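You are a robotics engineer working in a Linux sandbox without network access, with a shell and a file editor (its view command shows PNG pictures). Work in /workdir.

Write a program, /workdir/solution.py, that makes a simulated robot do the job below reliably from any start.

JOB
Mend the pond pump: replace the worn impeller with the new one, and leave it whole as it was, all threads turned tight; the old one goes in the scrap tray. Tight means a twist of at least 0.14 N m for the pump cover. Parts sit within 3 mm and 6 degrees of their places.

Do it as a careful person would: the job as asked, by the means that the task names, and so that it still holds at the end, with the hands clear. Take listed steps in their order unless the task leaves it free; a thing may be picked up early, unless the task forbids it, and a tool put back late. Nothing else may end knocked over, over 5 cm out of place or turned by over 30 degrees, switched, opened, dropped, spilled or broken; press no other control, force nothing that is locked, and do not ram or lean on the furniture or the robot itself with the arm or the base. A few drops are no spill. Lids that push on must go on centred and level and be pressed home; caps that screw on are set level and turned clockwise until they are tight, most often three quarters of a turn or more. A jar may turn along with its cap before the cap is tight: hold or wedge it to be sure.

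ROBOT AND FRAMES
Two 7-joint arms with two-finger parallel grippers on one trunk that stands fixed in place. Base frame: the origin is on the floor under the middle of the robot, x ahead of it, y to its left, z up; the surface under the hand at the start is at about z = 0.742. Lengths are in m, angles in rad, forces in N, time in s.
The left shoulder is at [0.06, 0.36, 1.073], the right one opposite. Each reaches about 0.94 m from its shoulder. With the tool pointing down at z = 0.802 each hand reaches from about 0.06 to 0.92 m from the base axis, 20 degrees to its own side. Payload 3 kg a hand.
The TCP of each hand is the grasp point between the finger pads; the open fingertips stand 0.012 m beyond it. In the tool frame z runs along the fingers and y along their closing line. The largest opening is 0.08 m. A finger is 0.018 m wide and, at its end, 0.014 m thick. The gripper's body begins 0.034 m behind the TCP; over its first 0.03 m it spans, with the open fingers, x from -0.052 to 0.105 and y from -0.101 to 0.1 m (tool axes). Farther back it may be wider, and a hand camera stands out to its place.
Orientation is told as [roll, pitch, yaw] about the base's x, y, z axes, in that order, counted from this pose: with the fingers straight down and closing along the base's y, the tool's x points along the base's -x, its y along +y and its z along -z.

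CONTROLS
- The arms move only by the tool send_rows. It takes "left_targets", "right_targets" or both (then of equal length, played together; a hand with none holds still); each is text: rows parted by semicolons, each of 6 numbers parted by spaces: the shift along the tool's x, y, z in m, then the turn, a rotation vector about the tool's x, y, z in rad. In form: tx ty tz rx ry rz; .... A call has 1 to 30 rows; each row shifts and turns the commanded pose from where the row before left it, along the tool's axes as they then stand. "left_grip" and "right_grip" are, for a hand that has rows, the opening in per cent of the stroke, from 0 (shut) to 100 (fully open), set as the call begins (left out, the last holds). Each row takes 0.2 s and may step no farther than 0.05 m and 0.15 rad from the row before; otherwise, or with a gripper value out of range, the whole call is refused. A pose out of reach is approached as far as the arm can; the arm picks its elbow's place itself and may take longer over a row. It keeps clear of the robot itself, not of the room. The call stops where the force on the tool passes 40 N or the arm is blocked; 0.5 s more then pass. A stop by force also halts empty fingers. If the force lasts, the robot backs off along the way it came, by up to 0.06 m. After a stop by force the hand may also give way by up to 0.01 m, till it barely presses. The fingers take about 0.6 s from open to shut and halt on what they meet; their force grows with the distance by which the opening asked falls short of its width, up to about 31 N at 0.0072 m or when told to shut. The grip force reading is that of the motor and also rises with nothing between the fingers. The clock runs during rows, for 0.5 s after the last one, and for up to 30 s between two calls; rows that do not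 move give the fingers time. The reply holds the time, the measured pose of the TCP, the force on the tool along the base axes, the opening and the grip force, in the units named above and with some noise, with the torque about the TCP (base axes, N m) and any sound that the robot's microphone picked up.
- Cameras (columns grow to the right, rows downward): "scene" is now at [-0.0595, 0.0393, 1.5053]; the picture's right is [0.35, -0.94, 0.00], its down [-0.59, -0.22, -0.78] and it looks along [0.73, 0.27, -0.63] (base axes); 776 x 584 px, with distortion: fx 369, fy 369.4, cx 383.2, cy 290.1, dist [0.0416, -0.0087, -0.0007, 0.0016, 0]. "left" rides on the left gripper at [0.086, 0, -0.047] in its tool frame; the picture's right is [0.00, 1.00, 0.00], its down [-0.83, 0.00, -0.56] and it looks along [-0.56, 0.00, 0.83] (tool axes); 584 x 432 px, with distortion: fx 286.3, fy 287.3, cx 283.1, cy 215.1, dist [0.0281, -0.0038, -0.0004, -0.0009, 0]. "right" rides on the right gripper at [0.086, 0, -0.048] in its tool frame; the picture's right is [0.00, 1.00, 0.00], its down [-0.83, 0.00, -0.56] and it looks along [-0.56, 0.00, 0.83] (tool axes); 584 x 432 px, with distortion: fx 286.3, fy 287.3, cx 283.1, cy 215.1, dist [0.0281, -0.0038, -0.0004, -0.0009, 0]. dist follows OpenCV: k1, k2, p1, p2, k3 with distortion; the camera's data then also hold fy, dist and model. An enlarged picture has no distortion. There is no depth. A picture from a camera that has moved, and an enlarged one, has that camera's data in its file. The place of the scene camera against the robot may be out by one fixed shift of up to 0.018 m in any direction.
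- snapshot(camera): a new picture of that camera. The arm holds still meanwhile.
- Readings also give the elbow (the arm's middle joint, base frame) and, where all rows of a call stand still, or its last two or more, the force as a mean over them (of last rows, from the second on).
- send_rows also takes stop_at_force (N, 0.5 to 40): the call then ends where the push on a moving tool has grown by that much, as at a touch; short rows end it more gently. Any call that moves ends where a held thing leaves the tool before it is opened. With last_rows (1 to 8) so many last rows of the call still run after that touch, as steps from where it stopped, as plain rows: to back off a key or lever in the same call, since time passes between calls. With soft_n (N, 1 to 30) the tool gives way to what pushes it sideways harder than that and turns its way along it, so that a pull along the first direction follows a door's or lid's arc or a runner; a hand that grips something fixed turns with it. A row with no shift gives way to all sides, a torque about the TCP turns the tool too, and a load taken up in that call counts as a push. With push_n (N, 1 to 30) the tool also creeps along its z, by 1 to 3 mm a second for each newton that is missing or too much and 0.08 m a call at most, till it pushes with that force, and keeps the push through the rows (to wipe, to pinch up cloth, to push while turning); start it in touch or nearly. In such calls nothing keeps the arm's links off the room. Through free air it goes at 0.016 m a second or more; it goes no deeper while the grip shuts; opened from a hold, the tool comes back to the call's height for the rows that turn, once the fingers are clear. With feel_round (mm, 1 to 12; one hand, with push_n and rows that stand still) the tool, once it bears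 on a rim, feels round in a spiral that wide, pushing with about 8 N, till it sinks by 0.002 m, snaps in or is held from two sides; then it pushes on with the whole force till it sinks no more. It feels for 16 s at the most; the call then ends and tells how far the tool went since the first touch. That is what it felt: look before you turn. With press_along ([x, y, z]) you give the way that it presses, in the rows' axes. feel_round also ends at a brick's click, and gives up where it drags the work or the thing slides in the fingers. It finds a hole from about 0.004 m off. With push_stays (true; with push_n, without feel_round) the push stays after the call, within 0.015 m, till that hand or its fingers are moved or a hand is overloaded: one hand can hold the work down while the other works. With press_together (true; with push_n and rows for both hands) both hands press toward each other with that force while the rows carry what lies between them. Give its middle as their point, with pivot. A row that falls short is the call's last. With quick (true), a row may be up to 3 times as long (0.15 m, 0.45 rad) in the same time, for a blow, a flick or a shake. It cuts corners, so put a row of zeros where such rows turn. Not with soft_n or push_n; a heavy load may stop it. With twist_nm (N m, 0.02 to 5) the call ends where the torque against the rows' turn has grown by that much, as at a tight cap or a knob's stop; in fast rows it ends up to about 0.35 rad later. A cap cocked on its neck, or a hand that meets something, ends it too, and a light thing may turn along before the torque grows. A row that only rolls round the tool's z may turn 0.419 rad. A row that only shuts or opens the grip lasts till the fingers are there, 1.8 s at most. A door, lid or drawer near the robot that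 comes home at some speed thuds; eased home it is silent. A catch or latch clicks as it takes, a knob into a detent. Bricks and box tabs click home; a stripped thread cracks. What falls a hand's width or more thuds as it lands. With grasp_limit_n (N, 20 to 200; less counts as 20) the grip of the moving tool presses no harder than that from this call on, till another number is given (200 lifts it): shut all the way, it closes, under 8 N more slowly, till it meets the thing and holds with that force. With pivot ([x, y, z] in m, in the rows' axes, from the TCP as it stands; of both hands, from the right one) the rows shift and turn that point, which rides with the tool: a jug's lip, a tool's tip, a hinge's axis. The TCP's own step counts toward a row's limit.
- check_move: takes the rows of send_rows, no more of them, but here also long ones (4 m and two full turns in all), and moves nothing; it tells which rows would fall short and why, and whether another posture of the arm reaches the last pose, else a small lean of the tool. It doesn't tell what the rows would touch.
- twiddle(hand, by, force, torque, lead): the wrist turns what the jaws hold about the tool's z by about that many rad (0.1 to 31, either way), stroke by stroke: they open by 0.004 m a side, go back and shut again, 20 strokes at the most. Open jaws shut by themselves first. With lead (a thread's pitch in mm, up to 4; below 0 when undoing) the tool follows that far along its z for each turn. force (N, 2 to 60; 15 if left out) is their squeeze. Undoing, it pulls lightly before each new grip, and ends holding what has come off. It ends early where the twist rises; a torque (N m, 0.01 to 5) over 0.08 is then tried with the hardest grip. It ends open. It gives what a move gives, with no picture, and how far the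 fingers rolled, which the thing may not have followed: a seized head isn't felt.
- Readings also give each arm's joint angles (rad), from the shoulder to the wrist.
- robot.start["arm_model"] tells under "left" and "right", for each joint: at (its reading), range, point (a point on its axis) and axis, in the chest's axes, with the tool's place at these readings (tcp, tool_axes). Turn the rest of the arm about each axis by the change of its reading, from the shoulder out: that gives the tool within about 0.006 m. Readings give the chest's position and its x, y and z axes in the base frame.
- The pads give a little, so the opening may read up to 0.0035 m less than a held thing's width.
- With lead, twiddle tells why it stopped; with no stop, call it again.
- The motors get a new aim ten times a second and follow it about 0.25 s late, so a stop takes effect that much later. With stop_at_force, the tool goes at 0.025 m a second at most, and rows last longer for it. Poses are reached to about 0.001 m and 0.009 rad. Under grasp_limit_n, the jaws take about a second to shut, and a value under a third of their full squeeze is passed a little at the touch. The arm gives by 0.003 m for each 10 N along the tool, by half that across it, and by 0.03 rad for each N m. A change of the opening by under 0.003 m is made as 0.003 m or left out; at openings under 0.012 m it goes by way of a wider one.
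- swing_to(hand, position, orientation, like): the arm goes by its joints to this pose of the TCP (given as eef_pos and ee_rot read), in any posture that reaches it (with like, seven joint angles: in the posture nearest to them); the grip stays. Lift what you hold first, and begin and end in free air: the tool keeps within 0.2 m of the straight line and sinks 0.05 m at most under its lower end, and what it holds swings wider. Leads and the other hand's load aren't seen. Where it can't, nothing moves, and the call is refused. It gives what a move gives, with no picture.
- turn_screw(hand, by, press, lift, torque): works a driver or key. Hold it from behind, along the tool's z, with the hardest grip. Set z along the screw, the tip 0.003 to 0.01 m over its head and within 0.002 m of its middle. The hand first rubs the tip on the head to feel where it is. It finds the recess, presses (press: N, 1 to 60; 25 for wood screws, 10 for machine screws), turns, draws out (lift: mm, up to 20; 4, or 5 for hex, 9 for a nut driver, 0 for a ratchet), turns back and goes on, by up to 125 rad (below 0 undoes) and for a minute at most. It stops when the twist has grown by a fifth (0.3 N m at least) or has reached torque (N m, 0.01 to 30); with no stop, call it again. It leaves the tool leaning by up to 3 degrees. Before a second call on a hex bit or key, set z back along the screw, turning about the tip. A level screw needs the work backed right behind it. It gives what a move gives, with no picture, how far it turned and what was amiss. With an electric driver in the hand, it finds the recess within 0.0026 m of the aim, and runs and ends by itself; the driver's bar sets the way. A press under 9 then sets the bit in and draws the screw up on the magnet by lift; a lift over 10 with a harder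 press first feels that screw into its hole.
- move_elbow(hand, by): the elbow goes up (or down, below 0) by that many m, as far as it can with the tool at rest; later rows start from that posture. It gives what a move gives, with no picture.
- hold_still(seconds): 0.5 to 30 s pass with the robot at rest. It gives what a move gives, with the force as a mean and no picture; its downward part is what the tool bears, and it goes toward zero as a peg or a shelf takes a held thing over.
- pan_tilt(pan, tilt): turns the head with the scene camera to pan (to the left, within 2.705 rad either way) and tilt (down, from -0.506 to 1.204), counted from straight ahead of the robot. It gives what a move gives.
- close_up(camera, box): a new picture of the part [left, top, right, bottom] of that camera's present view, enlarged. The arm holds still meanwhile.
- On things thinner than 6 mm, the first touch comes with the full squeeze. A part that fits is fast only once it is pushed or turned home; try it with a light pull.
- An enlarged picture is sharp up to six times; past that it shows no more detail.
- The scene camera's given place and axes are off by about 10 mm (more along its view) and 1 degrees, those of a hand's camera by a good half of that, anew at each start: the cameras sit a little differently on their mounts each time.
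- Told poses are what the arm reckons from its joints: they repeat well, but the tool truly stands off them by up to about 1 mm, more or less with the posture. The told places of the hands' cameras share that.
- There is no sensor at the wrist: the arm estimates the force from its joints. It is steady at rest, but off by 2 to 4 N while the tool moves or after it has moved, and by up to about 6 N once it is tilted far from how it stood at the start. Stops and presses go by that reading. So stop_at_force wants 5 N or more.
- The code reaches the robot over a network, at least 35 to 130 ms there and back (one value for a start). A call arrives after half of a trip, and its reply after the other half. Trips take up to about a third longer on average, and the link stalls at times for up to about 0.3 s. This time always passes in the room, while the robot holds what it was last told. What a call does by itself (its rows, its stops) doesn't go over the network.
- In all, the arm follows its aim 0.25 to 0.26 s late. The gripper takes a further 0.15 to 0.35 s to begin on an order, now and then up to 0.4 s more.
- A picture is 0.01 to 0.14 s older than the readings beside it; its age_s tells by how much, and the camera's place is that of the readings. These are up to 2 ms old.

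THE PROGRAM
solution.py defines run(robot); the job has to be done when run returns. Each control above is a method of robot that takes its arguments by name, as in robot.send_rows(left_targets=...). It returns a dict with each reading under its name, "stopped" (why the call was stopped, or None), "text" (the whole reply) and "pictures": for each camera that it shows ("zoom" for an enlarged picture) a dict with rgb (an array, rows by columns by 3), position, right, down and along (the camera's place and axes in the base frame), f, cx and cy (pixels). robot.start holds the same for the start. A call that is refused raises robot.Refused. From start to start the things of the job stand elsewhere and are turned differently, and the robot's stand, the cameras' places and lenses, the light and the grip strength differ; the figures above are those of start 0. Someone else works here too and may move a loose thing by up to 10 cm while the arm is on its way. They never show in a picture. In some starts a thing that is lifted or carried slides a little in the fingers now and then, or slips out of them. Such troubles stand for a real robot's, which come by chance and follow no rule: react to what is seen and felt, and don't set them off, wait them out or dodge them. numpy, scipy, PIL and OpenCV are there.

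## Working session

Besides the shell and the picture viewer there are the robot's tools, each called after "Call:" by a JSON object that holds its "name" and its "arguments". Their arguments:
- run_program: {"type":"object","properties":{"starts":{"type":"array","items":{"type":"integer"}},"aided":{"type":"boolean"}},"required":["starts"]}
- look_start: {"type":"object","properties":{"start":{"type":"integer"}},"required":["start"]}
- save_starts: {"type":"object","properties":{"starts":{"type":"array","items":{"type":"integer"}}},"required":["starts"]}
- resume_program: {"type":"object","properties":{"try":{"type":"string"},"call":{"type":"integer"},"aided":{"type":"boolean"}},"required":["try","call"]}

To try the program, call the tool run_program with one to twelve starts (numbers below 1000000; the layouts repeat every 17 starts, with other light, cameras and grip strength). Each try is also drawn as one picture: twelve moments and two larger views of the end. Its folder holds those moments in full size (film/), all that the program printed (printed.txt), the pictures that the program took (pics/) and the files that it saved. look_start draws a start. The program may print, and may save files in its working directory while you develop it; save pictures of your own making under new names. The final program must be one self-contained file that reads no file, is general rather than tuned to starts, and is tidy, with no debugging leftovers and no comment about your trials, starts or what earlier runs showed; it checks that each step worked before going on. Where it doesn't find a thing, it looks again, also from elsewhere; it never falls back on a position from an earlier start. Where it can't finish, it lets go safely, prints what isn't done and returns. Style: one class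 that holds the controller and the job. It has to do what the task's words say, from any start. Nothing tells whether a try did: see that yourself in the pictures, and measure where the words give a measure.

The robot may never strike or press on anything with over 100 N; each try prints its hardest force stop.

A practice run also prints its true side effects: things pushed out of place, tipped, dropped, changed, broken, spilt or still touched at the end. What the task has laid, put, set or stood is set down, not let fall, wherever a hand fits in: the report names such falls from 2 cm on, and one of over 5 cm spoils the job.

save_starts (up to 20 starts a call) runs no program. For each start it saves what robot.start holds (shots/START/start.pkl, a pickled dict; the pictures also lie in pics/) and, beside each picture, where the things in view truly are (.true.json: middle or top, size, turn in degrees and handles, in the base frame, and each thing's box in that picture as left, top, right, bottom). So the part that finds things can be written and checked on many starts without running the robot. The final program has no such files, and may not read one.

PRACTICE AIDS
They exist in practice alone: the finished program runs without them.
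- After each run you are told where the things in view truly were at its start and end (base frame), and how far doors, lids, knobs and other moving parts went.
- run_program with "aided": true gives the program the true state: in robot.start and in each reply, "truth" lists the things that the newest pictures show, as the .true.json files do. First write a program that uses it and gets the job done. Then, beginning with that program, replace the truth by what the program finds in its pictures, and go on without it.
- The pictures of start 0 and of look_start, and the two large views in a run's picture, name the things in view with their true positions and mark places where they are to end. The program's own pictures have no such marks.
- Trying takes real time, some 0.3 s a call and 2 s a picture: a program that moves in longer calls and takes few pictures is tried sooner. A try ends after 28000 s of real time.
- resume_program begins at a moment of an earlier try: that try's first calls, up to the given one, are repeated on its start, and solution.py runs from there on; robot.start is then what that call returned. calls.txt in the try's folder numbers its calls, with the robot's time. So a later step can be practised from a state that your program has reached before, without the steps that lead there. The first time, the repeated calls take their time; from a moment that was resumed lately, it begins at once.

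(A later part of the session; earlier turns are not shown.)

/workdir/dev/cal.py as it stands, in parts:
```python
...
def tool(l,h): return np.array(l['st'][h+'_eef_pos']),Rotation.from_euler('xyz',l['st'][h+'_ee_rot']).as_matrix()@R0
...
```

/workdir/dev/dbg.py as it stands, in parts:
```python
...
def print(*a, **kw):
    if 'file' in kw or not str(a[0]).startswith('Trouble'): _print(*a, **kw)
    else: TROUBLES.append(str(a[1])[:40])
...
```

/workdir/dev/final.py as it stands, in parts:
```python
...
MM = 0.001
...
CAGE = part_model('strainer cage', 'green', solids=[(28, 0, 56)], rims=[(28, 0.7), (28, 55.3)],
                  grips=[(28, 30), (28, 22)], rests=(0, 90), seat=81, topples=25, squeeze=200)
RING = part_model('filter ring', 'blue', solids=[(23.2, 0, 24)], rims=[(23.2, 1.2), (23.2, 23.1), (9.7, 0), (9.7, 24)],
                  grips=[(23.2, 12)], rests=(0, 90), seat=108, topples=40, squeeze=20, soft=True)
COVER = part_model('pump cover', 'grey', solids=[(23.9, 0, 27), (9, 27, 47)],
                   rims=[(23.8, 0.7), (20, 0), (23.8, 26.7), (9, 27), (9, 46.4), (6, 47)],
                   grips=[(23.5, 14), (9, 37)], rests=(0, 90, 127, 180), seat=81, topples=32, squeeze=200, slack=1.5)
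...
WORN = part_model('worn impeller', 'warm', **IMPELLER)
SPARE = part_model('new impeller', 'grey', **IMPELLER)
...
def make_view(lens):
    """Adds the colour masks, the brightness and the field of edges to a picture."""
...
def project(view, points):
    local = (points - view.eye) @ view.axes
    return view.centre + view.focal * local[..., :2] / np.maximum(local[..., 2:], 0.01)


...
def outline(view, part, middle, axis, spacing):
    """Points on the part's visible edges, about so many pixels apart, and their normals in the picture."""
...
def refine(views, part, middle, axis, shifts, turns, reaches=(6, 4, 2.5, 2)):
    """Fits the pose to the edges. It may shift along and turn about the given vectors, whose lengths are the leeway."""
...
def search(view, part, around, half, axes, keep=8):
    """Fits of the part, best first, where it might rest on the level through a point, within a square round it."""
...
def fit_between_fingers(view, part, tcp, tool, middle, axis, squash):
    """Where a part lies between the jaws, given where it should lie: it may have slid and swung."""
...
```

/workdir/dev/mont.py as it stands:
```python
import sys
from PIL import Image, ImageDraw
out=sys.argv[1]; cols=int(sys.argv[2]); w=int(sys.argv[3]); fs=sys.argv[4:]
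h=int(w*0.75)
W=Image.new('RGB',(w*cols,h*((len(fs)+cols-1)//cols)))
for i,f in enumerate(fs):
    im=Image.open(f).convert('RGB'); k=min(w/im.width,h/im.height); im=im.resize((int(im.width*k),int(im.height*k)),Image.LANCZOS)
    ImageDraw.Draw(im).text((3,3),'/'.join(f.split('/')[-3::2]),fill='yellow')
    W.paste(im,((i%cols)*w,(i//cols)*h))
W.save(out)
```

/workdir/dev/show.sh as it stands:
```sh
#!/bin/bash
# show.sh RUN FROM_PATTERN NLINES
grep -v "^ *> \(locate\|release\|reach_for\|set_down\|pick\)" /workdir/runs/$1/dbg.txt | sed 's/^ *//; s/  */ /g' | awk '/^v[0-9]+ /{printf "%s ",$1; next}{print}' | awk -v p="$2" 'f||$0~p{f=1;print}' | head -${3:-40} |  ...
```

```bash
cd /workdir/dev; sed -n 401,800p part2.py
```

```text
        return False

    def park(self, hands=()):
        self.set_down(self.free_spots({self.hand, *hands}))

    def settings(self, spots):
        """Clear poses in reach for setting the held part down. Leaning or lying, it goes down sideways to the arm."""
        relief, points, pitch = self.relief(0.012), hand_points(self.held.opening), setting_pitch(self.held).pitch
        for spot in spots:
            yaws = [self.heading(spot) + 1.5 * side * INWARD[self.hand] for side in (1, -1)]
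            if is_ready(self.held) or is_by_ends(self.held):
                yaws.insert(0, self.easy_yaw(spot))
            for yaw in yaws:
                pose = self.pose_for_held(spot, yaw, pitch)
                if self.strain(pose, self.hand) < np.inf and self.overlaps(pose, points, relief).max() < 0:
                    yield spot, pose

    def choose_setting(self, spots):
        for spot, pose in islice(self.settings(spots), 30):
            if self.can_reach(pose):
                return spot, pose
        raise RuntimeError(f'there is no place to set the {self.held.part.name} down')

    def set_down(self, spots, tint=None):
        """Sets the held part on the first of these spots that suits; the ground there must show the tint, if given."""
        part = self.held.part
        spot, pose = self.choose_setting(spots)
        self.travel(pose)
        if is_ready(self.held):
            self.check_hold()
        setting = setting_pitch(self.held)
        pose = self.pose_for_held(spot, pose[3], setting.pitch)
        if tint:
            view = self.see(spot, 0.06)
            if pixels(view.tints[tint], project(view, spot + grid(0.024, 0.004))).mean() < 0.45:
                raise RuntimeError('the tray is not under the hand')
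        self.settle(pose + 0.012 * RISE)
        self.move(pose - (0.001 if part.soft else 0.005) * RISE, step=0.003, stop_at_force=6)
        if self.pose()[2] > pose[2] + 0.006:
            raise RuntimeError(f'the {part.name} came down on something')
        axis = self.held_place().axis
        axis = direction(np.arctan2(axis[1], axis[0]), setting.rest)
        self.release(Record(middle=spot + depth(part, axis) * UP, axis=axis))

    def release(self, place):
        hold, self.held = self.held, None
        self.places[hold.part.name] = place
        self.set_fingers(hold.opening, hold.part.squeeze)
        self.travel(self.pose())

    # The pump's joints

    def unscrew(self):
        for _ in range(3):
            if 'come off' in self.call('twiddle', hand=self.hand, by=-14, force=30, lead=-2.0)['text']:
                return
        raise RuntimeError('the pump cover does not come off')

    def insert(self):
        """Lowers the held part onto its seat and lets go of it."""
        part = self.held.part
        foot, yaw = self.pump + (self.table + part.seat) * UP, self.easy_yaw(self.pump)
        self.travel(self.pose_for_held(foot, yaw, 0))
        self.check_hold()
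        if not is_ready(self.held):
            raise RuntimeError(f'the {part.name} has swung round in the fingers')
        pitch = np.arctan2(self.held.axis[0], -self.held.axis[2])
        home = self.pose_for_held(foot, yaw, pitch if abs(pitch) > 0.04 else 0)
        self.settle(np.r_[home[:2], self.pose()[2] - 0.005, home[3:]])
        deepest = home - (0.001 if part.soft else 0.005) * RISE
        self.move(deepest, step=0.004, stop_at_force=12)
        if part is SPARE and self.pose()[2] > home[2] + 0.02:
            self.send([STILL] * 5, push_n=8, feel_round=5, press_along=[*(-UP @ self.frame()[1])])
            self.move(np.r_[self.pose()[:2], deepest[2:]], step=0.004, stop_at_force=12)
        if self.pose()[2] > home[2] + 0.008:
            raise RuntimeError(f'the {part.name} does not go onto its seat')
        self.release(self.seat(part))

    def tighten(self, grasp):
        for _ in range(3):
            if 'the torque asked for' in self.call('twiddle', hand=self.hand, by=14, force=20, lead=2.0, torque=0.3)['text']:
                return
        raise RuntimeError('the pump cover does not get tight')

    def press_home(self, grasp):
        self.close_on(grasp)
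        self.send([STILL] * 10, push_n=29)
        if not self.snapped:
            self.move(self.pose() - 0.003 * RISE, step=0.001, stop_at_force=6)
        for _ in range(8):
            push = self.state[self.hand + '_ft_force'][2]
            if push < 5:
                break
            self.send([[0, 0, -0.0003 * push, 0, 0, 0]] + [STILL] * 2)

    def fasten(self, part, place):
        grasp = self.choose_grasp(part, place, [self.main])
        self.reach_for(grasp, place)
        (self.tighten if part is COVER else self.press_home)(grasp)
        self.set_fingers(grasp.opening)
        self.fastened.add(part.name)
        self.travel(self.pose())

    # The steps

    def get_bearings(self):
        """Finds the pump, feels how high it stands, measures the cameras against it and charts the table."""
        for hand in self.shoulders:
            self.use(hand)
            self.step_aside()
        self.call('pan_tilt', pan=self.pans[0], tilt=0.8)
        self.pans = np.roll(self.pans, -1).tolist()
        self.mount_errors = {camera: np.zeros(6) for camera in self.mount_errors}
        self.lenses['scene'] = lens_of(self.call('snapshot', camera='scene')['pictures']['scene'])
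        view = self.see(np.array([0.7, 0, self.table]), 0.45, 'scene')
        fits = find_pump(view, self.table)
        if not fits:
            raise RuntimeError('the pump is not in view')
        ray = fits[0].middle - view.eye
        self.pump = (view.eye + ray * (self.table + CAGE.seat + CAGE.height / 2 - view.eye[2]) / ray[2]) * [1, 1, 0]
        self.main = min(self.shoulders, key=lambda hand: apart(self.pump, self.shoulders[hand]))
        self.use(self.main)
        self.touch_pump()
        for hand in sorted(self.shoulders, key=lambda hand: hand == self.main):
            self.use(hand)
            cage = self.calibrate()
        self.pump = cage * [1, 1, 0]
        self.mount_errors['scene'][:3] = cage - (view.eye + ray * (cage[2] - view.eye[2]) / ray[2])
        self.places = {part.name: self.seat(part) for part in (CAGE, RING, COVER, WORN)}
        self.bare, self.leaflet = chart_table(self.survey(), self.table, self.pump)
        return True

    def touch_pump(self):
        """Finds the cage with the hand's camera and its top with the fingertips, which gives the table's height."""
        yaw = self.easy_yaw(self.pump)
        self.travel(np.r_[self.within_reach(self.pump + (self.table + PUMP_HEIGHT + 0.1) * UP), yaw, 0])
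        self.set_fingers(STROKE)
        middle = self.seat(CAGE).middle
        fit = find_cage(self.see(middle, 0.09), middle, 0.03)
        if fit.score < 0.5:
            raise RuntimeError('the pump is not under the hand')
        self.pump, top = fit.middle * [1, 1, 0], fit.middle[2] + CAGE.height / 2 + FINGERTIP
        self.set_fingers(0)
        self.move(np.r_[self.within_reach(self.pump + (top + 0.03) * UP), yaw, 0])
        if not self.move(self.pose() - 0.06 * RISE, step=0.0025, stop_at_force=6):
            raise RuntimeError('the fingers did not meet the pump')
        self.table = self.pose()[2] - FINGERTIP - PUMP_HEIGHT
        self.move(self.pose() + 0.05 * RISE)

    def calibrate(self):
        """Measures how the working hand's camera sits on its mount; returns the cage's middle."""
        middle, heading, views, tools = self.seat(CAGE).middle, self.heading(self.pump), [], []
        self.set_fingers(STROKE)
        for turn, height in ((0, 0.13), (-1.6, 0.11), (-1.6, 0.055), (0, 0.055), (1.6, 0.055), (1.6, 0.11)):
            self.travel(np.r_[self.within_reach(middle + height * UP), heading + turn, 0])
            views.append(self.see(middle, 0.075))
            tools.append(self.frame()[1])
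        mount = solve_mount(views, tools, middle)
        if mount.score < 0.5 or mount.scatter > 0.0015:
            raise RuntimeError('the pictures of the pump do not agree')
        self.mount_errors[self.hand] = mount.error
        self.travel(np.r_[self.pose()[:3], heading, 0])
        return mount.middle

    def take_off(self, part):
        place = self.locate(part)
        if not self.is_on_pump(place):
            return True
        if self.pick(part, place, [self.main]):
            self.park()
        return False

    def scrap(self):
        self.survey()
        place = self.locate(WORN)
        if on_chart(self.tray, place.middle) > 0.016 and place.middle[2] < self.table + 0.036:
            return True
        hands = [hand for hand in self.shoulders if len(self.tray_spots(hand))]
        if not hands:
            raise RuntimeError('the scrap tray is not in sight and reach')
        if self.pick(WORN, place, hands if self.main not in hands else [self.main]):
            self.set_down(self.tray_spots(self.hand)[::4], 'red')
        return False

    def put_on(self, part):
        place = self.locate(part)
        if self.is_on_seat(part, place):
            if part in (COVER, CAGE) and part.name not in self.fastened:
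                self.fasten(part, place)
                return False
            if place.middle[2] - self.seat(part).middle[2] < part.slack:
                return True
        if self.pick(part, place, [self.main]):
            self.snapped = False
            self.insert()
        return False

    # The job

    def get_clear(self):
        """Lets things come to rest, parks what is held and lifts the open hand."""
        self.call('hold_still', seconds=2)
        if self.held:
            self.travel(self.pose())
            self.check_hold()
            self.park()
        self.set_fingers(min(STROKE, self.gap() + 0.016))
        self.travel(self.pose())

    def persist(self, step):
        """Repeats a step until it reaches its goal; returns whether it did."""
        troubles, clear = 0, True
        for _ in range(24):
            try:
                if not clear:
                    self.get_clear()
                    clear = True
                if step():
                    return True
            except (RuntimeError, self.robot.Refused) as trouble:
                print('Trouble:', trouble)
                troubles, clear = troubles + 1, False
                if troubles > 8:
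                    break
        return False

    def leave(self):
        self.get_clear()
        self.step_aside()
        return True

    def work(self):
        steps = {'find the pump': self.get_bearings,
                 'find the new impeller': lambda: self.locate(SPARE),
                 'take off the strainer cage': lambda: self.take_off(CAGE),
                 'take off the filter ring': lambda: self.take_off(RING),
                 'unscrew the pump cover': lambda: self.take_off(COVER),
                 'put the worn impeller in the scrap tray': self.scrap,
                 'fit the new impeller': lambda: self.put_on(SPARE),
                 'screw the pump cover tight': lambda: self.put_on(COVER),
                 'fit the filter ring': lambda: self.put_on(RING),
                 'press the strainer cage home': lambda: self.put_on(CAGE)}
        undone = list(steps)
        while undone and self.persist(steps[undone[0]]):
            undone.pop(0)
        if not self.persist(self.leave):
            undone.append('get the hands clear')
        print('Not done: ' + ', '.join(undone) if undone else 'The pump is mended.')


def run(robot):
    PumpRepair(robot).work()
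```

```bash
cd /workdir/dev; grep -n "###\|!!" ../runs/023_start27/dbg.txt | sed 's/  */ /g' | cut -c1-260; ls ../runs/023_start27 | head -20; for s in 24 26 33 28; do echo == $s; grep -n "###\|!!" ../runs/023_start$s/dbg.txt | sed 's/  */ /g' | cut -c1-200; done
```

```text
60:### DROP filter ring [ 0.6061 -0.0544 0.8815 -0.002 0.005 ]
62: !! set_down #93: RuntimeError('the filter ring slipped from the fingers') right [0.5267 0.0026 0.8033 0.006 0.013 ] gap 0.0801 q [0.456, 0.567, 0.197, 2.04, -0.192, 0.562, 0.784]
82:### DROP pump cover [ 0.6612 -0.093 0.8779 4.0042 -0.003 ]
83: !! set_down #117: RuntimeError('the pump cover slipped from the fingers') right [ 0.6385 -0.078 0.8771 3.5172 0.003 ] gap 0.0798 q [-0.234, 0.698, 0.768, 1.822, -0.614, 0.874, -2.69]
94: !! inspect #132: RuntimeError('the arm fell short') right [ 0.8212 -0.1592 1.0373 0.88 -0.001 ] gap 0.0798 q [0.234, 1.066, 0.082, 0.485, -0.072, 1.59, -0.607]
101: !! locate #139: RuntimeError('the pump cover is nowhere to be seen') right [ 0.6063 -0.3315 0.8751 -0.003 0.002 ] gap 0.0798 q [0.0, 0.3, 0.051, 2.234, -0.03, 0.611, 0.077]
109: !! locate #149: RuntimeError('the pump cover is nowhere to be seen') right [ 0.5928 -0.3306 0.8691 1.431 -0. ] gap 0.0798 q [-0.215, 0.293, 0.262, 2.283, -0.14, 0.576, -1.278]
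116: !! locate #157: RuntimeError('the pump cover is nowhere to be seen') right [ 0.6052 -0.3306 0.8755 0.002 -0.002 ] gap 0.0798 q [-0.316, 0.319, 0.365, 2.236, -0.201, 0.614, 0.192]
124: !! locate #167: RuntimeError('the pump cover is nowhere to be seen') right [ 0.5916 -0.3321 0.8718 1.428 0.002 ] gap 0.0798 q [-0.592, 0.342, 0.627, 2.276, -0.353, 0.614, -1.127]
132: !! locate #177: RuntimeError('the pump cover is nowhere to be seen') right [ 0.5919 -0.3211 0.8699 1.443 0.002 ] gap 0.0798 q [-0.979, 0.562, 1.04, 2.238, -0.749, 0.745, -0.86]
140: !! locate #187: RuntimeError('the pump cover is nowhere to be seen') right [ 0.6006 -0.3036 0.8614 1.476 -0. ] gap 0.0798 q [-2.314, -0.428, 2.436, 2.229, 0.473, 0.63, -1.7]
148: !! locate #197: RuntimeError('the pump cover is nowhere to be seen') right [ 0.599 -0.303 0.8641 1.48 0. ] gap 0.0798 q [-2.276, -0.431, 2.396, 2.229, 0.489, 0.649, -1.712]
calls.txt
dbg.txt
film
film.png
pics
printed.txt
solution.py
v000.jpg
v000.pkl
v001.jpg
v001.pkl
v002.jpg
v002.pkl
v003.jpg
v003.pkl
v004.jpg
v004.pkl
v005.jpg
v005.pkl
v006.jpg
== 24
40:### DROP strainer cage [ 0.5374 -0.0233 0.8401 0. 0. ]
41: !! set_down #67: RuntimeError('the strainer cage slipped from the fingers') right [ 0.4792 -0.0118 0.8228 0. -0.002 ] gap 0.0801 q [0.382, 0.435, 0.291, 2.231, -0.253, 0.506, 0.871]
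120:### DROP worn impeller [ 0.6275 0.116 0.8386 -0.005 0. ]
121: !! set_down #170: RuntimeError('the worn impeller slipped from the fingers') left [ 0.7239 0.1323 0.8387 -0. 0.01 ] gap 0.0798 q [0.206, 0.766, 0.15, 1.55, -0.138, 0.846, 0.408]
178: !! reach_for #245: RuntimeError('the pump cover is no longer where it was') right [ 0.7205 -0.3231 0.8149 0. 0. ] gap 0.0689 q [0.059, 0.689, -0.005, 1.758, 0.009, 0.695, 0.049]
223:### DROP filter ring [ 0.6279 0.0156 0.8958 -0.004 -0. ]
225: !! insert #303: RuntimeError('the filter ring slipped from the fingers') right [ 0.6709 -0.0505 0.9009 0.005 0.001 ] gap 0.0801 q [0.394, 0.604, 0.087, 1.651, -0.059, 0.888, 0.499]
240: !! reach_for #323: RuntimeError('the filter ring is no longer where it was') right [ 0.5615 -0.001 0.8136 0.267 -0.002 ] gap 0.0681 q [0.52, 0.588, 0.103, 1.953, -0.108, 0.606, 0.429]
== 26
103:### DROP worn impeller [ 0.7515 -0.0428 0.9041 0. 0.007 ]
105: !! set_down #152: RuntimeError('the worn impeller slipped from the fingers') right [ 0.6629 -0.0067 0.8381 0. 0.005 ] gap 0.0797 q [0.443, 0.752, 0.103, 1.576, -0.093, 0.824, 0.583]
138:### DROP worn impeller [ 0.5362 0.0846 0.845 -0.004 0. ]
139: !! set_down #203: RuntimeError('the worn impeller slipped from the fingers') right [0.613 0.1416 0.8405 0.006 0.011 ] gap 0.08 q [0.656, 0.909, 0.112, 1.281, -0.101, 0.965, 0.778]
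223: !! pick #313: RuntimeError('the filter ring slipped from the fingers') right [ 0.5254 -0.2053 0.8048 0. 0.005 ] gap 0.0435 q [0.363, 0.356, -0.037, 2.414, 0.035, 0.377, 0.297]
257:### DROP strainer cage [ 0.6542 -0.0563 0.8647 -0.002 -0.005 ]
259: !! insert #358: RuntimeError('the strainer cage slipped from the fingers') right [ 0.7503 -0.0507 0.9242 0.007 0.006 ] gap 0.08 q [0.473, 0.831, -0.079, 1.196, 0.061, 1.126, 0.386]
272: !! reach_for #373: RuntimeError('the strainer cage is no longer where it was') right [ 0.6754 -0.0551 0.8327 0.0036 -0.211 ] gap 0.08 q [0.606, 0.67, -0.145, 1.815, -0.016, 0.475, 0.51]
== 33
60:### DROP filter ring [ 0.6384 -0.3365 0.805 0.003 0.019 ]
61: !! set_down #94: RuntimeError('the filter ring slipped from the fingers') right [ 0.6472 -0.3713 0.8048 -0.007 0.028 ] gap 0.0799 q [-0.187, 0.557, 0.162, 2.044, -0.161, 0.581, 0.096]
174:### DROP filter ring [ 0.601 -0.2096 0.8526 0. 0.002 ]
176: !! insert #239: RuntimeError('the filter ring slipped from the fingers') right [ 0.5752 -0.1179 0.9035 0. 0.002 ] gap 0.0799 q [0.557, 0.298, -0.119, 2.145, 0.054, 0.703, 0.403]
196: !! insert #267: RuntimeError('the filter ring slipped from the fingers') right [ 0.5705 -0.0992 0.8673 -0.002 0.003 ] gap 0.0432 q [0.557, 0.379, -0.084, 2.135, 0.059, 0.632, 0.431]
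210: !! reach_for #281: RuntimeError('the strainer cage is no longer where it was') right [ 0.4553 0.0833 0.8337 -0.003 0.005 ] gap 0.0799 q [0.801, 0.494, 0.042, 2.051, -0.028, 0.599, 0.864]
== 28
147: !! insert #202: RuntimeError('the pump cover does not go onto its seat') left [0.6145 0.0002 0.8614 0.005 0.005 ] gap 0.0462 q [0.681, 0.606, -0.119, 1.766, 0.099, 0.78, 0.518]
169:### DROP pump cover [ 0.4418 -0.0697 0.8129 0.001 -0.005 ]
170: !! insert #236: RuntimeError('the pump cover slipped from the fingers') left [ 0.5311 -0.0355 0.858 0. 0.004 ] gap 0.0796 q [0.771, 0.494, -0.077, 1.969, 0.063, 0.684, 0.654]
219: !! insert #304: RuntimeError('the filter ring slipped from the fingers') left [ 0.6111 0.0005 0.8726 -0.0016 -0.202 ] gap 0.0436 q [0.588, 0.522, 0.0, 1.927, -0.223, 0.534, 0.77]
250:### DROP filter ring [ 0.5794 0.0663 0.8975 -0.002 -0.003 ]
251: !! insert #353: RuntimeError('the filter ring slipped from the fingers') left [ 0.6208 0.0003 0.9006 -0.002 0. ] gap 0.08 q [0.482, 0.552, 0.099, 1.742, -0.073, 0.852, 0.614]
270:### DROP filter ring [0.5159 0.0958 0.8089 0.002 0. ]
271: !! insert #382: RuntimeError('the filter ring slipped from the fingers') left [0.5825 0.0357 0.9007 0.002 0.002 ] gap 0.08 q [0.506, 0.415, 0.052, 1.965, -0.033, 0.764, 0.579]
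```

```bash
cd /workdir/dev; ./show.sh 023_start27 "take_off.*pump cover" 36 230
```

```text
> take_off #102 t193 pump cover
v025 < inspect pump cover ([ 0.6695 -0.0994 0.8461] tilt 0.0 hd 0 sc 0.00) -> ([ 0.6697 -0.0995 0.8454] tilt 0.2 hd -122 sc 0.84) TRUE err [-0.3 0.5 -1.6] tilt 0
< choose_grasp right grasp([ 0.6695 -0.0994 0.8409 0. 0. ] w47 m[ 0. 0. -4.5] a[ 0. 0. -1.])
< close_on 0.0468 32.7
#110 t241 twiddle {'hand': 'right', 'by': -14, 'force': 30, 'lead': -2.0} [ 0.67 -0.0999 0.8491 4.2012 0.004 ] F [-0.8, 0.0, -1.0] gap 0.0468 fingers rolled: -10.472 | strokes: 4 | stopped: it has come off its thread and is still 
v026 < check_hold m [ 0.5 -0. -4.9] a [ 0.016 -0. -1. ] sc 0.53 gap 0.0468 TRUE err [0.7 1. 0.1] tilt 1
< choose_setting right [0.48 0.036 0.7416] [0.4804 0.036 0.7602 0. 0.0175]
### DROP pump cover [ 0.6612 -0.093 0.8779 4.0042 -0.003 ]
!! set_down #117: RuntimeError('the pump cover slipped from the fingers') right [ 0.6385 -0.078 0.8771 3.5172 0.003 ] gap 0.0798 q [-0.234, 0.698, 0.768, 1.822, -0.614, 0.874, -2.69]
> get_clear #117 t250 
> take_off #121 t257 pump cover
v027 v028 < inspect pump cover ([ 0.6695 -0.0994 0.8461] tilt 0.0 hd 0 sc 0.00) -> None TRUE [0.266, 0.497, 0.023] tilt 127
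v029 #130 t282 send_rows {} [ 0.8214 -0.1655 1.0377 -0.003 -0. ] F [0.3, 0.3, -0.7] gap 0.0798 right hand out of reach, approached as far as the arm can: row 15 (row 15: the arm is stretched; short by 0.008 m and 0.0 rad) 
v030 #132 t286 send_rows {} [ 0.8212 -0.1592 1.0373 0.88 -0.001 ] F [-0.7, -0.3, 0.6] gap 0.0798 right hand out of reach, approached as far as the arm can: row 10 (row 10: the arm is stretched; short by 0.002 m and 0.105 rad) 
!! inspect #132: RuntimeError('the arm fell short') right [ 0.8212 -0.1592 1.0373 0.88 -0.001 ] gap 0.0798 q [0.234, 1.066, 0.082, 0.485, -0.072, 1.59, -0.607]
> get_clear #132 t286 
> take_off #135 t291 pump cover
v031 v032 < inspect pump cover ([ 0.594 -0.3304 0.7664] tilt 89.7 hd -9 sc 0.51) -> None TRUE [0.266, 0.497, 0.023] tilt 127
!! locate #139: RuntimeError('the pump cover is nowhere to be seen') right [ 0.6063 -0.3315 0.8751 -0.003 0.002 ] gap 0.0798 q [0.0, 0.3, 0.051, 2.234, -0.03, 0.611, 0.077]
> get_clear #139 t305 
> take_off #142 t311 pump cover
v033 v034 v035 < inspect pump cover ([ 0.5937 -0.3308 0.7661] tilt 89.3 hd -10 sc 0.55) -> None TRUE [0.266, 0.497, 0.023] tilt 127
!! locate #149: RuntimeError('the pump cover is nowhere to be seen') right [ 0.5928 -0.3306 0.8691 1.431 -0. ] gap 0.0798 q [-0.215, 0.293, 0.262, 2.283, -0.14, 0.576, -1.278]
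> get_clear #149 t328 
> take_off #152 t334 pump cover
v036 v037 < inspect pump cover ([ 0.5938 -0.3308 0.7661] tilt 86.8 hd -10 sc 0.55) -> None TRUE [0.266, 0.497, 0.023] tilt 127
!! locate #157: RuntimeError('the pump cover is nowhere to be seen') right [ 0.6052 -0.3306 0.8755 0.002 -0.002 ] gap 0.0798 q [-0.316, 0.319, 0.365, 2.236, -0.201, 0.614, 0.192]
> get_clear #157 t347 
> take_off #160 t353 pump cover
v038 v039 v040 < inspect pump cover ([ 0.5941 -0.3301 0.7665] tilt 89.5 hd -8 sc 0.48) -> None TRUE [0.266, 0.497, 0.023] tilt 127
!! locate #167: RuntimeError('the pump cover is nowhere to be seen') right [ 0.5916 -0.3321 0.8718 1.428 0.002 ] gap 0.0798 q [-0.592, 0.342, 0.627, 2.276, -0.353, 0.614, -1.127]
> get_clear #167 t369 
> take_off #170 t375 pump cover
v041 v042 v043 < inspect pump cover ([ 0.5942 -0.3304 0.7665] tilt 88.4 hd -8 sc 0.48) -> None TRUE [0.266, 0.497, 0.023] tilt 127
!! locate #177: RuntimeError('the pump cover is nowhere to be seen') right [ 0.5919 -0.3211 0.8699 1.443 0.002 ] gap 0.0798 q [-0.979, 0.562, 1.04, 2.238, -0.749, 0.745, -0.86]
> get_clear #177 t393 
```

View /workdir/runs/023_start27/film.png

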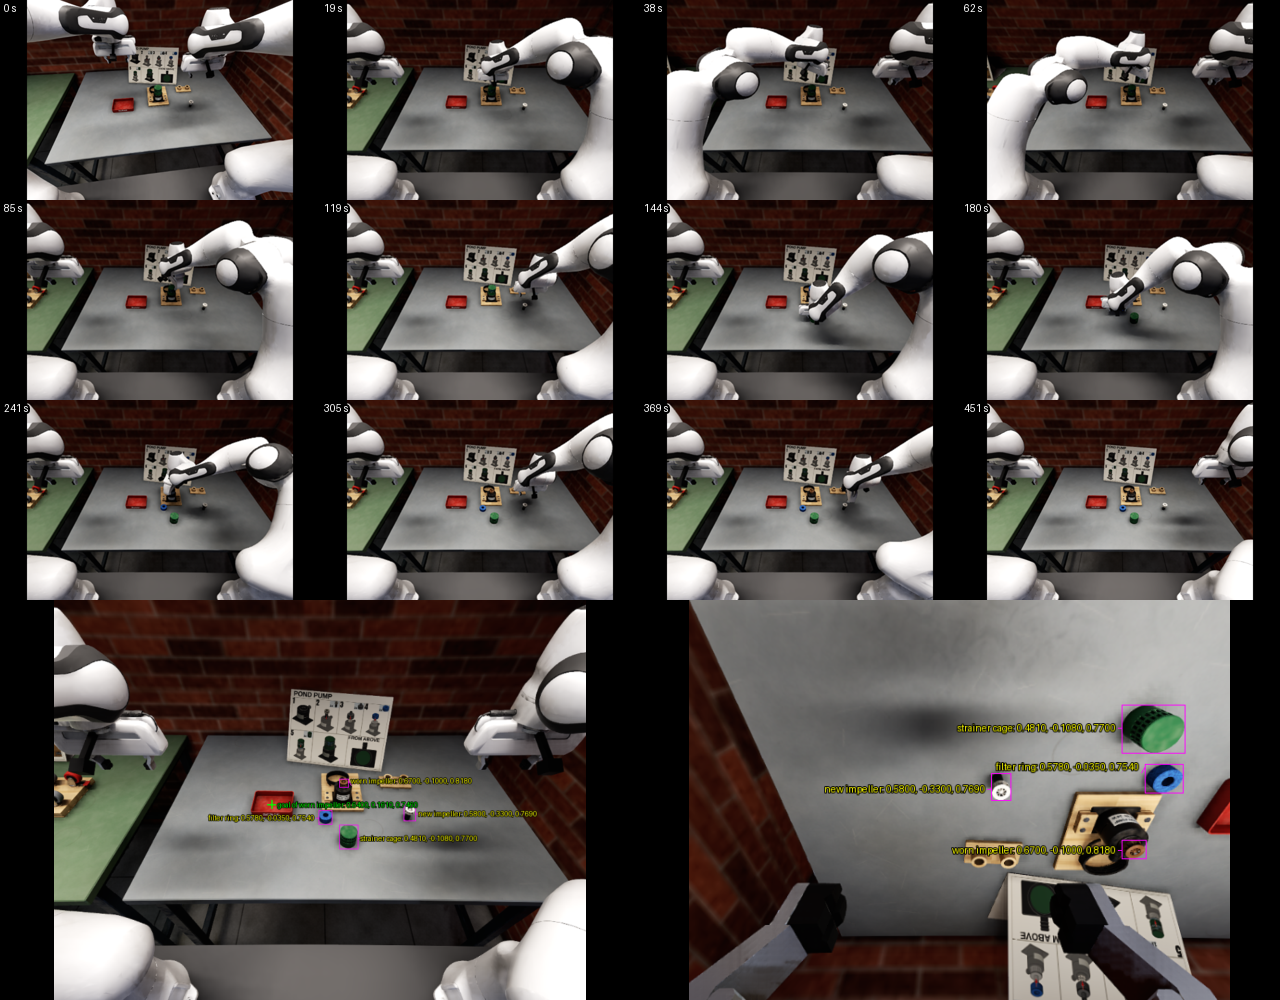

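```bash
cd /workdir/dev; f(){ sed -n "$2,$3p" ../runs/023_start$1/dbg.txt | grep -v "^ *> \(locate\|release\|reach_for\|set_down\|pick\)" | sed 's/^ *//; s/  */ /g' | awk '/^v[0-9]+ /{printf "%s ",$1; next}{print}' | cut -c1-220; echo ----; }; f 24 170 188; f 24 226 250; f 33 203 220; f 28 134 160
```

```text
> put_on #239 t488 pump cover
v053 < inspect pump cover ([ 0.7206 -0.3238 0.7647] tilt 0.3 hd -33 sc 0.78) -> ([ 0.7208 -0.3235 0.7644] tilt 0.4 hd -23 sc 0.80) TRUE err [ 0.8 -0.5 -0.6] tilt 0
< choose_grasp right grasp([ 0.7207 -0.3235 0.7599 0. 0. ] w47 m[-0.1 -0. -4.5] a[-0.01 -0. -1. ])
v054 !! reach_for #245: RuntimeError('the pump cover is no longer where it was') right [ 0.7205 -0.3231 0.8149 0. 0. ] gap 0.0689 q [0.059, 0.689, -0.005, 1.758, 0.009, 0.695, 0.049]
> get_clear #245 t495 
> put_on #248 t501 pump cover
v055 < inspect pump cover ([ 0.7208 -0.3235 0.7644] tilt 0.4 hd -23 sc 0.80) -> None TRUE [0.729, -0.399, 0.765] tilt 0
v056 v057 < inspect pump cover ([ 0.7281 -0.3999 0.7664] tilt 0.1 hd -93 sc 0.75) -> ([ 0.7301 -0.3998 0.7646] tilt 0.7 hd -46 sc 0.77) TRUE err [ 1.1 -0.8 -0.4] tilt 0
< choose_grasp right grasp([ 0.73 -0.3997 0.7601 0. 0. ] w47 m[-0.1 -0.1 -4.5] a[-0.01 -0.01 -1. ])
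----
> get_clear #303 t636 
> put_on #307 t642 filter ring
v066 < inspect filter ring ([ 0.6708 -0.051 0.8623] tilt 0.0 hd 0 sc 0.00) -> None TRUE [0.56, 0.0, 0.754] tilt 180
v067 v068 v069 v070 < inspect filter ring ([ 0.5612 -0.0003 0.7536] tilt 1.4 hd 102 sc 0.90) -> ([ 0.5609 -0.001 0.754 ] tilt 0.6 hd 152 sc 0.70) TRUE err [ 0.9 -1. -0. ] tilt 180
< choose_grasp right grasp([ 0.5609 -0.001 0.759 0.2618 0. ] w46 m[0. 0. 5.] a[ 0.01 0.01 -1. ])
v071 !! reach_for #323: RuntimeError('the filter ring is no longer where it was') right [ 0.5615 -0.001 0.8136 0.267 -0.002 ] gap 0.0681 q [0.52, 0.588, 0.103, 1.953, -0.108, 0.606, 0.429]
> get_clear #323 t668 
> put_on #326 t674 filter ring
v072 v073 < inspect filter ring ([ 0.5609 -0.001 0.754 ] tilt 0.6 hd 152 sc 0.70) -> ([ 0.5607 -0.0009 0.7546] tilt 0.7 hd 152 sc 0.70) TRUE err [ 0.7 -0.9 0.6] tilt 180
< choose_grasp right grasp([ 0.5607 -0.0009 0.7596 3.4034 0. ] w46 m[0. 0. 5.] a[-0.01 -0.01 -1. ])
v074 
----
v057 < inspect strainer cage ([0.4564 0.0842 0.7707] tilt 0.2 hd 171 sc 0.81) -> ([0.4557 0.0842 0.7714] tilt 1.2 hd 176 sc 0.76) TRUE err [-0.3 1.2 1.4] tilt 0
< choose_grasp right grasp([0.4556 0.0842 0.7784 0. 0. ] w56 m[-0. -0. 7.] a[ 0.02 0. -1. ])
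v058 !! reach_for #281: RuntimeError('the strainer cage is no longer where it was') right [ 0.4553 0.0833 0.8337 -0.003 0.005 ] gap 0.0799 q [0.801, 0.494, 0.042, 2.051, -0.028, 0.599, 0.864]
> get_clear #281 t604 
> put_on #284 t610 strainer cage
v059 < inspect strainer cage ([0.4557 0.0842 0.7714] tilt 1.2 hd 176 sc 0.76) -> None TRUE [0.478, -0.006, 0.77] tilt 0
v060 v061 < inspect strainer cage ([ 0.4786 -0.0056 0.7696] tilt 1.1 hd -178 sc 0.84) -> ([ 0.478 -0.0048 0.7708] tilt 0.2 hd 174 sc 0.77) TRUE err [0. 1.2 0.8] tilt 0
< choose_grasp right grasp([ 0.478 -0.0048 0.7778 0. 0. ] w56 m[-0. -0. 7.] a[ 0. 0. -1.])
----
v042 < inspect pump cover ([ 0.3587 -0.1067 0.7653] tilt 0.3 hd -10 sc 0.85) -> ([ 0.3589 -0.1067 0.7651] tilt 0.4 hd -42 sc 0.85) TRUE err [1.9 1.3 0.1] tilt 0
< choose_grasp left grasp([ 0.3588 -0.1067 0.7606 0. 0. ] w47 m[-0. -0. -4.5] a[-0. -0. -1.])
v043 < close_on 0.0462 35.1
v044 < check_hold m [-6.8 0. -0.1] a [-0.025 0. -1. ] sc 0.35 gap 0.0462 TRUE err [ 7.1 0.2 -4.9] tilt 1
> insert #195 t403 
v045 < check_hold m [-6.8 0. -0.1] a [-0.025 0. -1. ] sc 0.31 gap 0.0462 TRUE err [ 7.9 0.5 -4.5] tilt 0
#202 t414 send_rows {'stop_at_force': 12} [0.6145 0.0002 0.8614 0.005 0.005 ] F [0.9, -1.0, 0.7] gap 0.0462 stopped in row 7 (left hand): TOUCH's line, as far 
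!! insert #202: RuntimeError('the pump cover does not go onto its seat') left [0.6145 0.0002 0.8614 0.005 0.005 ] gap 0.0462 q [0.681, 0.606, -0.119, 1.766, 0.099, 0.78, 0.518]
> get_clear #202 t414 
v046 < check_hold m [-6.8 0. -0.1] a [-0.025 0. -1. ] sc 0.32 gap 0.0462 TRUE err [ 7.6 0.3 -5.1] tilt 0
< choose_setting left [ 0.36 -0.108 0.7425] [ 0.3532 -0.1073 0.7657 -0.1006 -0.0262]
v047 < check_hold m [-6.8 0. -0.1] a [-0.025 0. -1. ] sc 0.31 gap 0.0462 TRUE err [ 7.4 -0.9 -4.7] tilt 1
> put_on #218 t439 pump cover
v048 v049 < inspect pump cover ([ 0.36 -0.108 0.766] tilt 0.0 hd 180 sc 0.00) -> ([ 0.3532 -0.1056 0.7658] tilt 0.1 hd 2 sc 0.82) TRUE err [1.2 1.4 0.8] tilt 0
----
```

```bash
cd /workdir/dev; python mont.py /tmp/m1.png 3 520 ../runs/023_start24/v071.jpg ../runs/023_start24/v074.jpg ../runs/023_start28/v044.jpg ../runs/023_start28/v045.jpg ../runs/023_start28/v046.jpg ../runs/023_start28/v043.jpg; grep -h "check_hold" ../runs/02[23]_*/dbg.txt | wc -l
```

```text
243
```

View /tmp/m1.png

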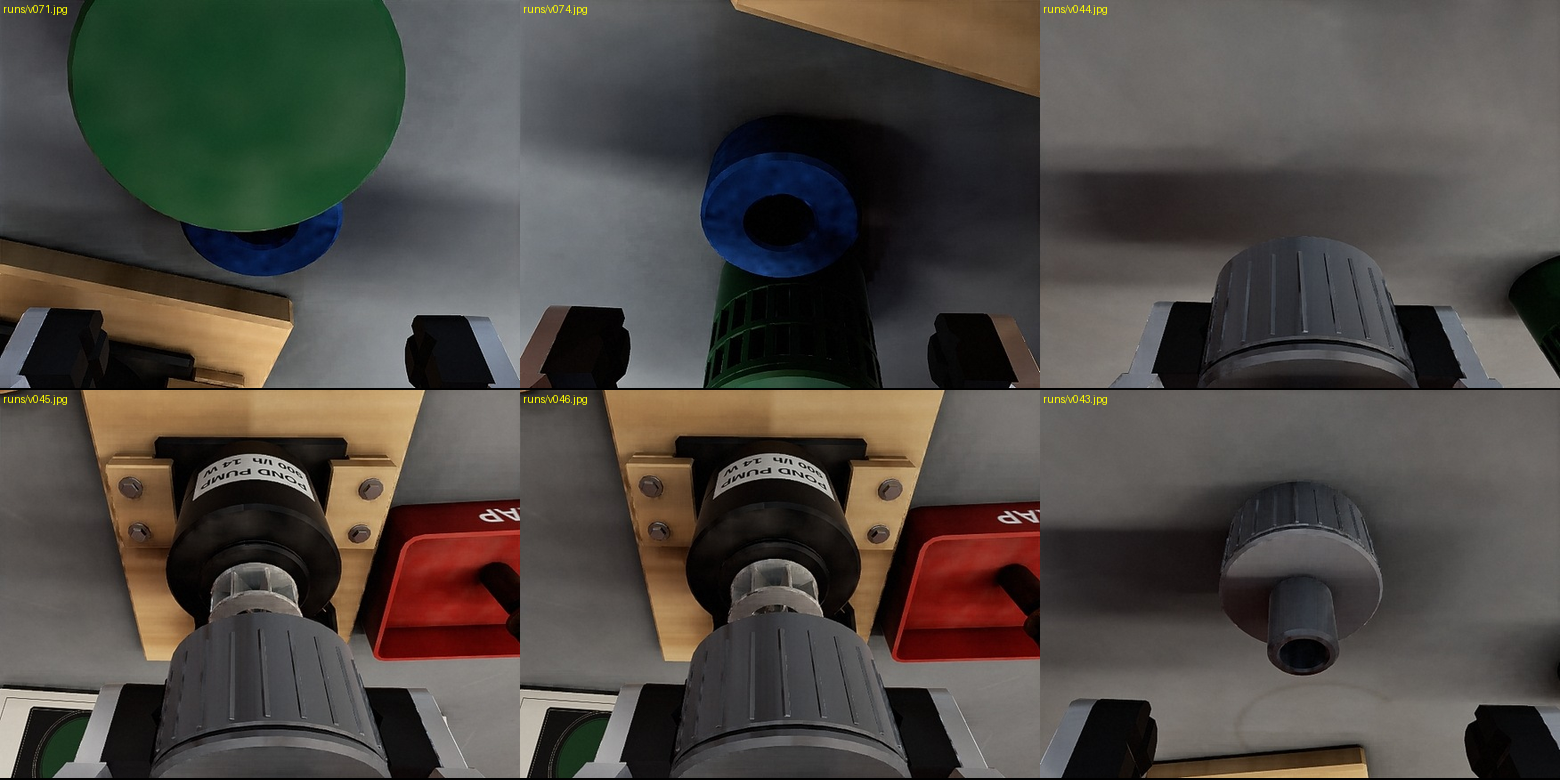

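```bash
cd /workdir/dev; cat > t_hold.py <<'EOF'
import sys, glob, pickle, re
from final import *
from PIL import Image
PARTS={p.name:p for p in (CAGE,RING,COVER,WORN,SPARE)}
def load(f):
    d=pickle.load(open(f,'rb')); rgb=np.array(Image.open(f[:-3]+'jpg'))
    return d, make_view(Record(eye=d['eye'],axes=d['axes'],focal=d['focal'],centre=d['centre'],rgb=rgb))
def draw(v,part,fits,out):
    im=v.rgb.copy()
    for fit,c in zip(fits,[(255,0,0),(0,255,0),(255,255,0)]):
        p,n=outline(v,part,fit.middle,fit.axis,3)
        for u in project(v,p): cv2.circle(im,(int(u[0]),int(u[1])),1,c,-1)
    Image.fromarray(im).save(out)
if __name__=='__main__':
    d,v=load(sys.argv[1]); part=PARTS[sys.argv[2]]; tcp,tool=d['frame']; h=d['held']
    t=d['truth'][part.name]; print(t, h['middle'], v.rgb.shape)
    mid,ax=tcp+tool@h['middle'],tool@h['axis']
    fit=fit_between_fingers(v,part,tcp,tool,mid,ax,1.0)
    print((fit.middle-tcp)@tool*1e3,fit.edges,fit.score)
    nom=refine([v],part,mid,ax,tool.T*[[2*MM],[MM],[2*MM]],tool.T*[[.01],[.02],[.01]],(3,2))
    print((nom.middle-tcp)@tool*1e3,nom.edges,nom.score, (np.array(t['centre'])-tcp)@tool*1e3)
    draw(v,part,[fit,nom,Record(middle=mid,axis=ax)],'/tmp/h.png')
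EOF
python t_hold.py ../runs/023_start28/v044.pkl "pump cover"
python - <<'EOF'
import glob,re,numpy as np
rows={}
for f in sorted(glob.glob('/workdir/runs/02[0-3]_*/dbg.txt')):
    for l in open(f):
        m=re.search(r'< check_hold m \[(.*?)\].*sc (\S+) gap (\S+) TRUE err \[(.*?)\]',l)
        if m:
            g=float(m[3]); k='cage' if g>0.052 else 'cover' if g>0.0452 else 'ring' if g>0.04 else 'imp'
            e=np.array(m[4].split(),float); rows.setdefault(k,[]).append((float(m[2]),np.hypot(*e[:2]),abs(e[2])))
for k,r in rows.items():
    r=np.array(r); print(k,len(r),'score',np.percentile(r[:,0],[0,10,50,90]),'xy',np.percentile(r[:,1],[50,90,100]).round(1),'z',np.percentile(r[:,2],[50,90,100]).round(1))
EOF
```

```text
{'name': 'pump cover', 'centre': [0.358, -0.108, 0.812], 'size': [0.048, 0.048, 0.047], 'yaw': 79.0, 'tilt': 1, 'foot_top_z': [0.788, 0.836]} [-4.47181066e-05 -3.97907355e-05 -4.49981142e-03] (436, 584, 3)
[-1.94936237  0.46135111 -4.27339807] 0.34847139681288153 0.25409372684272613
[-0.93824973  0.67615748 -3.90039488] 0.2950429071957781 0.2151354531635882 [ 0.27599259 -0.23350245 -4.99993047]
cage 80 score [0.37  0.47  0.605 0.68 ] xy [0.8 1.8 5.5] z [ 0.6  1.5 14.1]
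cover 236 score [0.31 0.47 0.53 0.72] xy [0.5 1.2 7.9] z [0.6 1.2 5.1]
imp 83 score [0.49  0.58  0.67  0.748] xy [0.9 1.4 2.1] z [0.6 1.4 4.1]
ring 40 score [0.42  0.53  0.645 0.721] xy [1.2 2.3 9.3] z [0.5 1.3 8.9]
```

View /tmp/h.png

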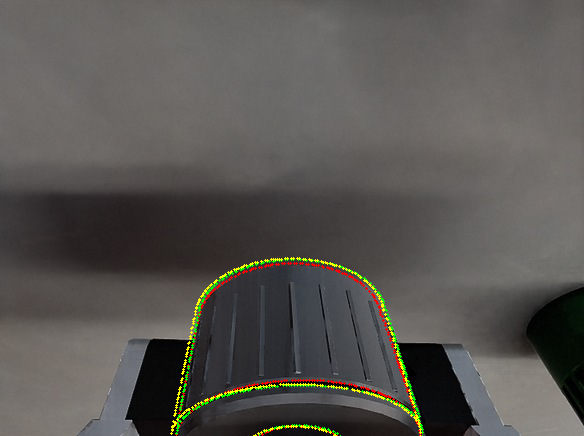

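```bash
cd /workdir/dev; python - <<'EOF'
import glob,re,numpy as np
for f in sorted(glob.glob('/workdir/runs/02[0-3]_*/dbg.txt')):
    L=open(f).read().split('\n')
    for i,l in enumerate(L):
        m=re.search(r'< check_hold m \[(.*?)\] a \[(.*?)\].*sc (\S+) gap (\S+) TRUE err \[(.*?)\]',l)
        if m:
            e=np.array(m[5].split(),float); a=np.array(m[2].split(),float)
            if np.linalg.norm(e)>2.6 or float(m[3])<0.42: print(f.split('/')[-2],L[i-1].split()[0],re.sub(' +',' ',l.strip())[13:])
EOF
```

```text
021_start0 v055 m [-4.6 -0. 11.3] a [-0.081 -0. -0.997] sc 0.47 gap 0.0559 TRUE err [ 4. 0.7 -4.1] tilt 0
021_start0 v056 m [-3.3 -0. 9.9] a [-0.094 0. -0.996] sc 0.43 gap 0.0559 TRUE err [ 3.2 0.1 -2.8] tilt 0
023_start19 v018 m [-2.4 -0. 9.1] a [ 0.003 0. -1. ] sc 0.45 gap 0.0561 TRUE err [ 2.5 -0.4 -2.8] tilt 0
023_start19 v019 m [-2.4 -0. 9.1] a [ 0.004 0. -1. ] sc 0.45 gap 0.0561 TRUE err [ 2.4 -0.5 -3.3] tilt 0
023_start19 v026 m [ 0.9 -0. -4.9] a [ 0.015 0. -1. ] sc 0.41 gap 0.0471 TRUE err [-0.2 0.6 -0.7] tilt 1
023_start19 v027 m [ 0.4 0. -4.6] a [ 0.052 0. -0.999] sc 0.40 gap 0.0471 TRUE err [ 0. -0.2 0. ] tilt 1
023_start19 v050 m [-19.8 0. 12.8] a [ 0.948 -0. -0.318] sc 0.68 gap 0.0298 TRUE err [ 0.7 -0.6 -4.1] tilt 81
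023_start19 v064 m [ 0. 0. -5.4] a [ 0.044 0. -0.999] sc 0.40 gap 0.0471 TRUE err [-0.3 -1.1 0.2] tilt 0
023_start19 v065 m [-0.3 0. -5.4] a [ 0.005 -0. -1. ] sc 0.39 gap 0.0471 TRUE err [-0.5 -0.4 -0.1] tilt 0
023_start24 v075 m [1.8 0. 4.5] a [-0.051 -0. -0.999] sc 0.54 gap 0.0434 TRUE err [ 2.4 -0.1 2. ] tilt 180
023_start28 v018 m [-3.5 -0. 20.5] a [ 0.087 0. -0.996] sc 0.42 gap 0.056 TRUE err [ 4.3 0.5 -13. ] tilt 0
023_start28 v019 m [-3.6 -0. 21. ] a [ 0.073 0. -0.997] sc 0.42 gap 0.056 TRUE err [ 3.3 0.6 -14.1] tilt 5
023_start28 v027 m [-3.3 -0. -4.5] a [ 0.035 0. -0.999] sc 0.37 gap 0.0468 TRUE err [ 0.4 2.2 -0.6] tilt 1
023_start28 v028 m [-5.2 0. -3.3] a [ 0.046 0. -0.999] sc 0.34 gap 0.0468 TRUE err [ 2.9 -0.1 -1.3] tilt 2
023_start28 v044 m [-6.8 0. -0.1] a [-0.025 0. -1. ] sc 0.35 gap 0.0462 TRUE err [ 7.1 0.2 -4.9] tilt 1
023_start28 v045 m [-6.8 0. -0.1] a [-0.025 0. -1. ] sc 0.31 gap 0.0462 TRUE err [ 7.9 0.5 -4.5] tilt 0
023_start28 v046 m [-6.8 0. -0.1] a [-0.025 0. -1. ] sc 0.32 gap 0.0462 TRUE err [ 7.6 0.3 -5.1] tilt 0
023_start28 v047 m [-6.8 0. -0.1] a [-0.025 0. -1. ] sc 0.31 gap 0.0462 TRUE err [ 7.4 -0.9 -4.7] tilt 1
023_start28 v051 m [-1.2 0. -4. ] a [-0.003 -0. -1. ] sc 0.36 gap 0.0468 TRUE err [2.3 0.5 0. ] tilt 0
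023_start28 v057 m [-1. 0. -4.3] a [ 0.033 -0. -0.999] sc 0.39 gap 0.0464 TRUE err [ 1.6 -0.7 -0.6] tilt 1
023_start28 v058 m [-1.4 0. -4.6] a [ 0.027 0. -1. ] sc 0.35 gap 0.0464 TRUE err [ 2.5 0.1 -0.8] tilt 0
023_start28 v063 m [-8.2 -0. 12.1] a [-0.201 0. -0.98 ] sc 0.53 gap 0.0436 TRUE err [ 8.6 0.1 -8.2] tilt 0
023_start28 v064 m [-8. -0. 12.2] a [-0.199 0. -0.98 ] sc 0.42 gap 0.0436 TRUE err [ 9.3 -0.1 -8.9] tilt 0
023_start28 v083 m [-0.1 0. 5.6] a [ 0.017 0. -1. ] sc 0.53 gap 0.0436 TRUE err [ 2.3 -1.4 -0.1] tilt 0
023_start28 v088 m [-4.1 0. 13.6] a [ 0.215 0. -0.977] sc 0.38 gap 0.056 TRUE err [ 5.5 0.3 -7.2] tilt 0
023_start28 v089 m [-3.8 0. 13.5] a [ 0.211 -0. -0.977] sc 0.37 gap 0.056 TRUE err [ 5.3 0.7 -7.5] tilt 0
```

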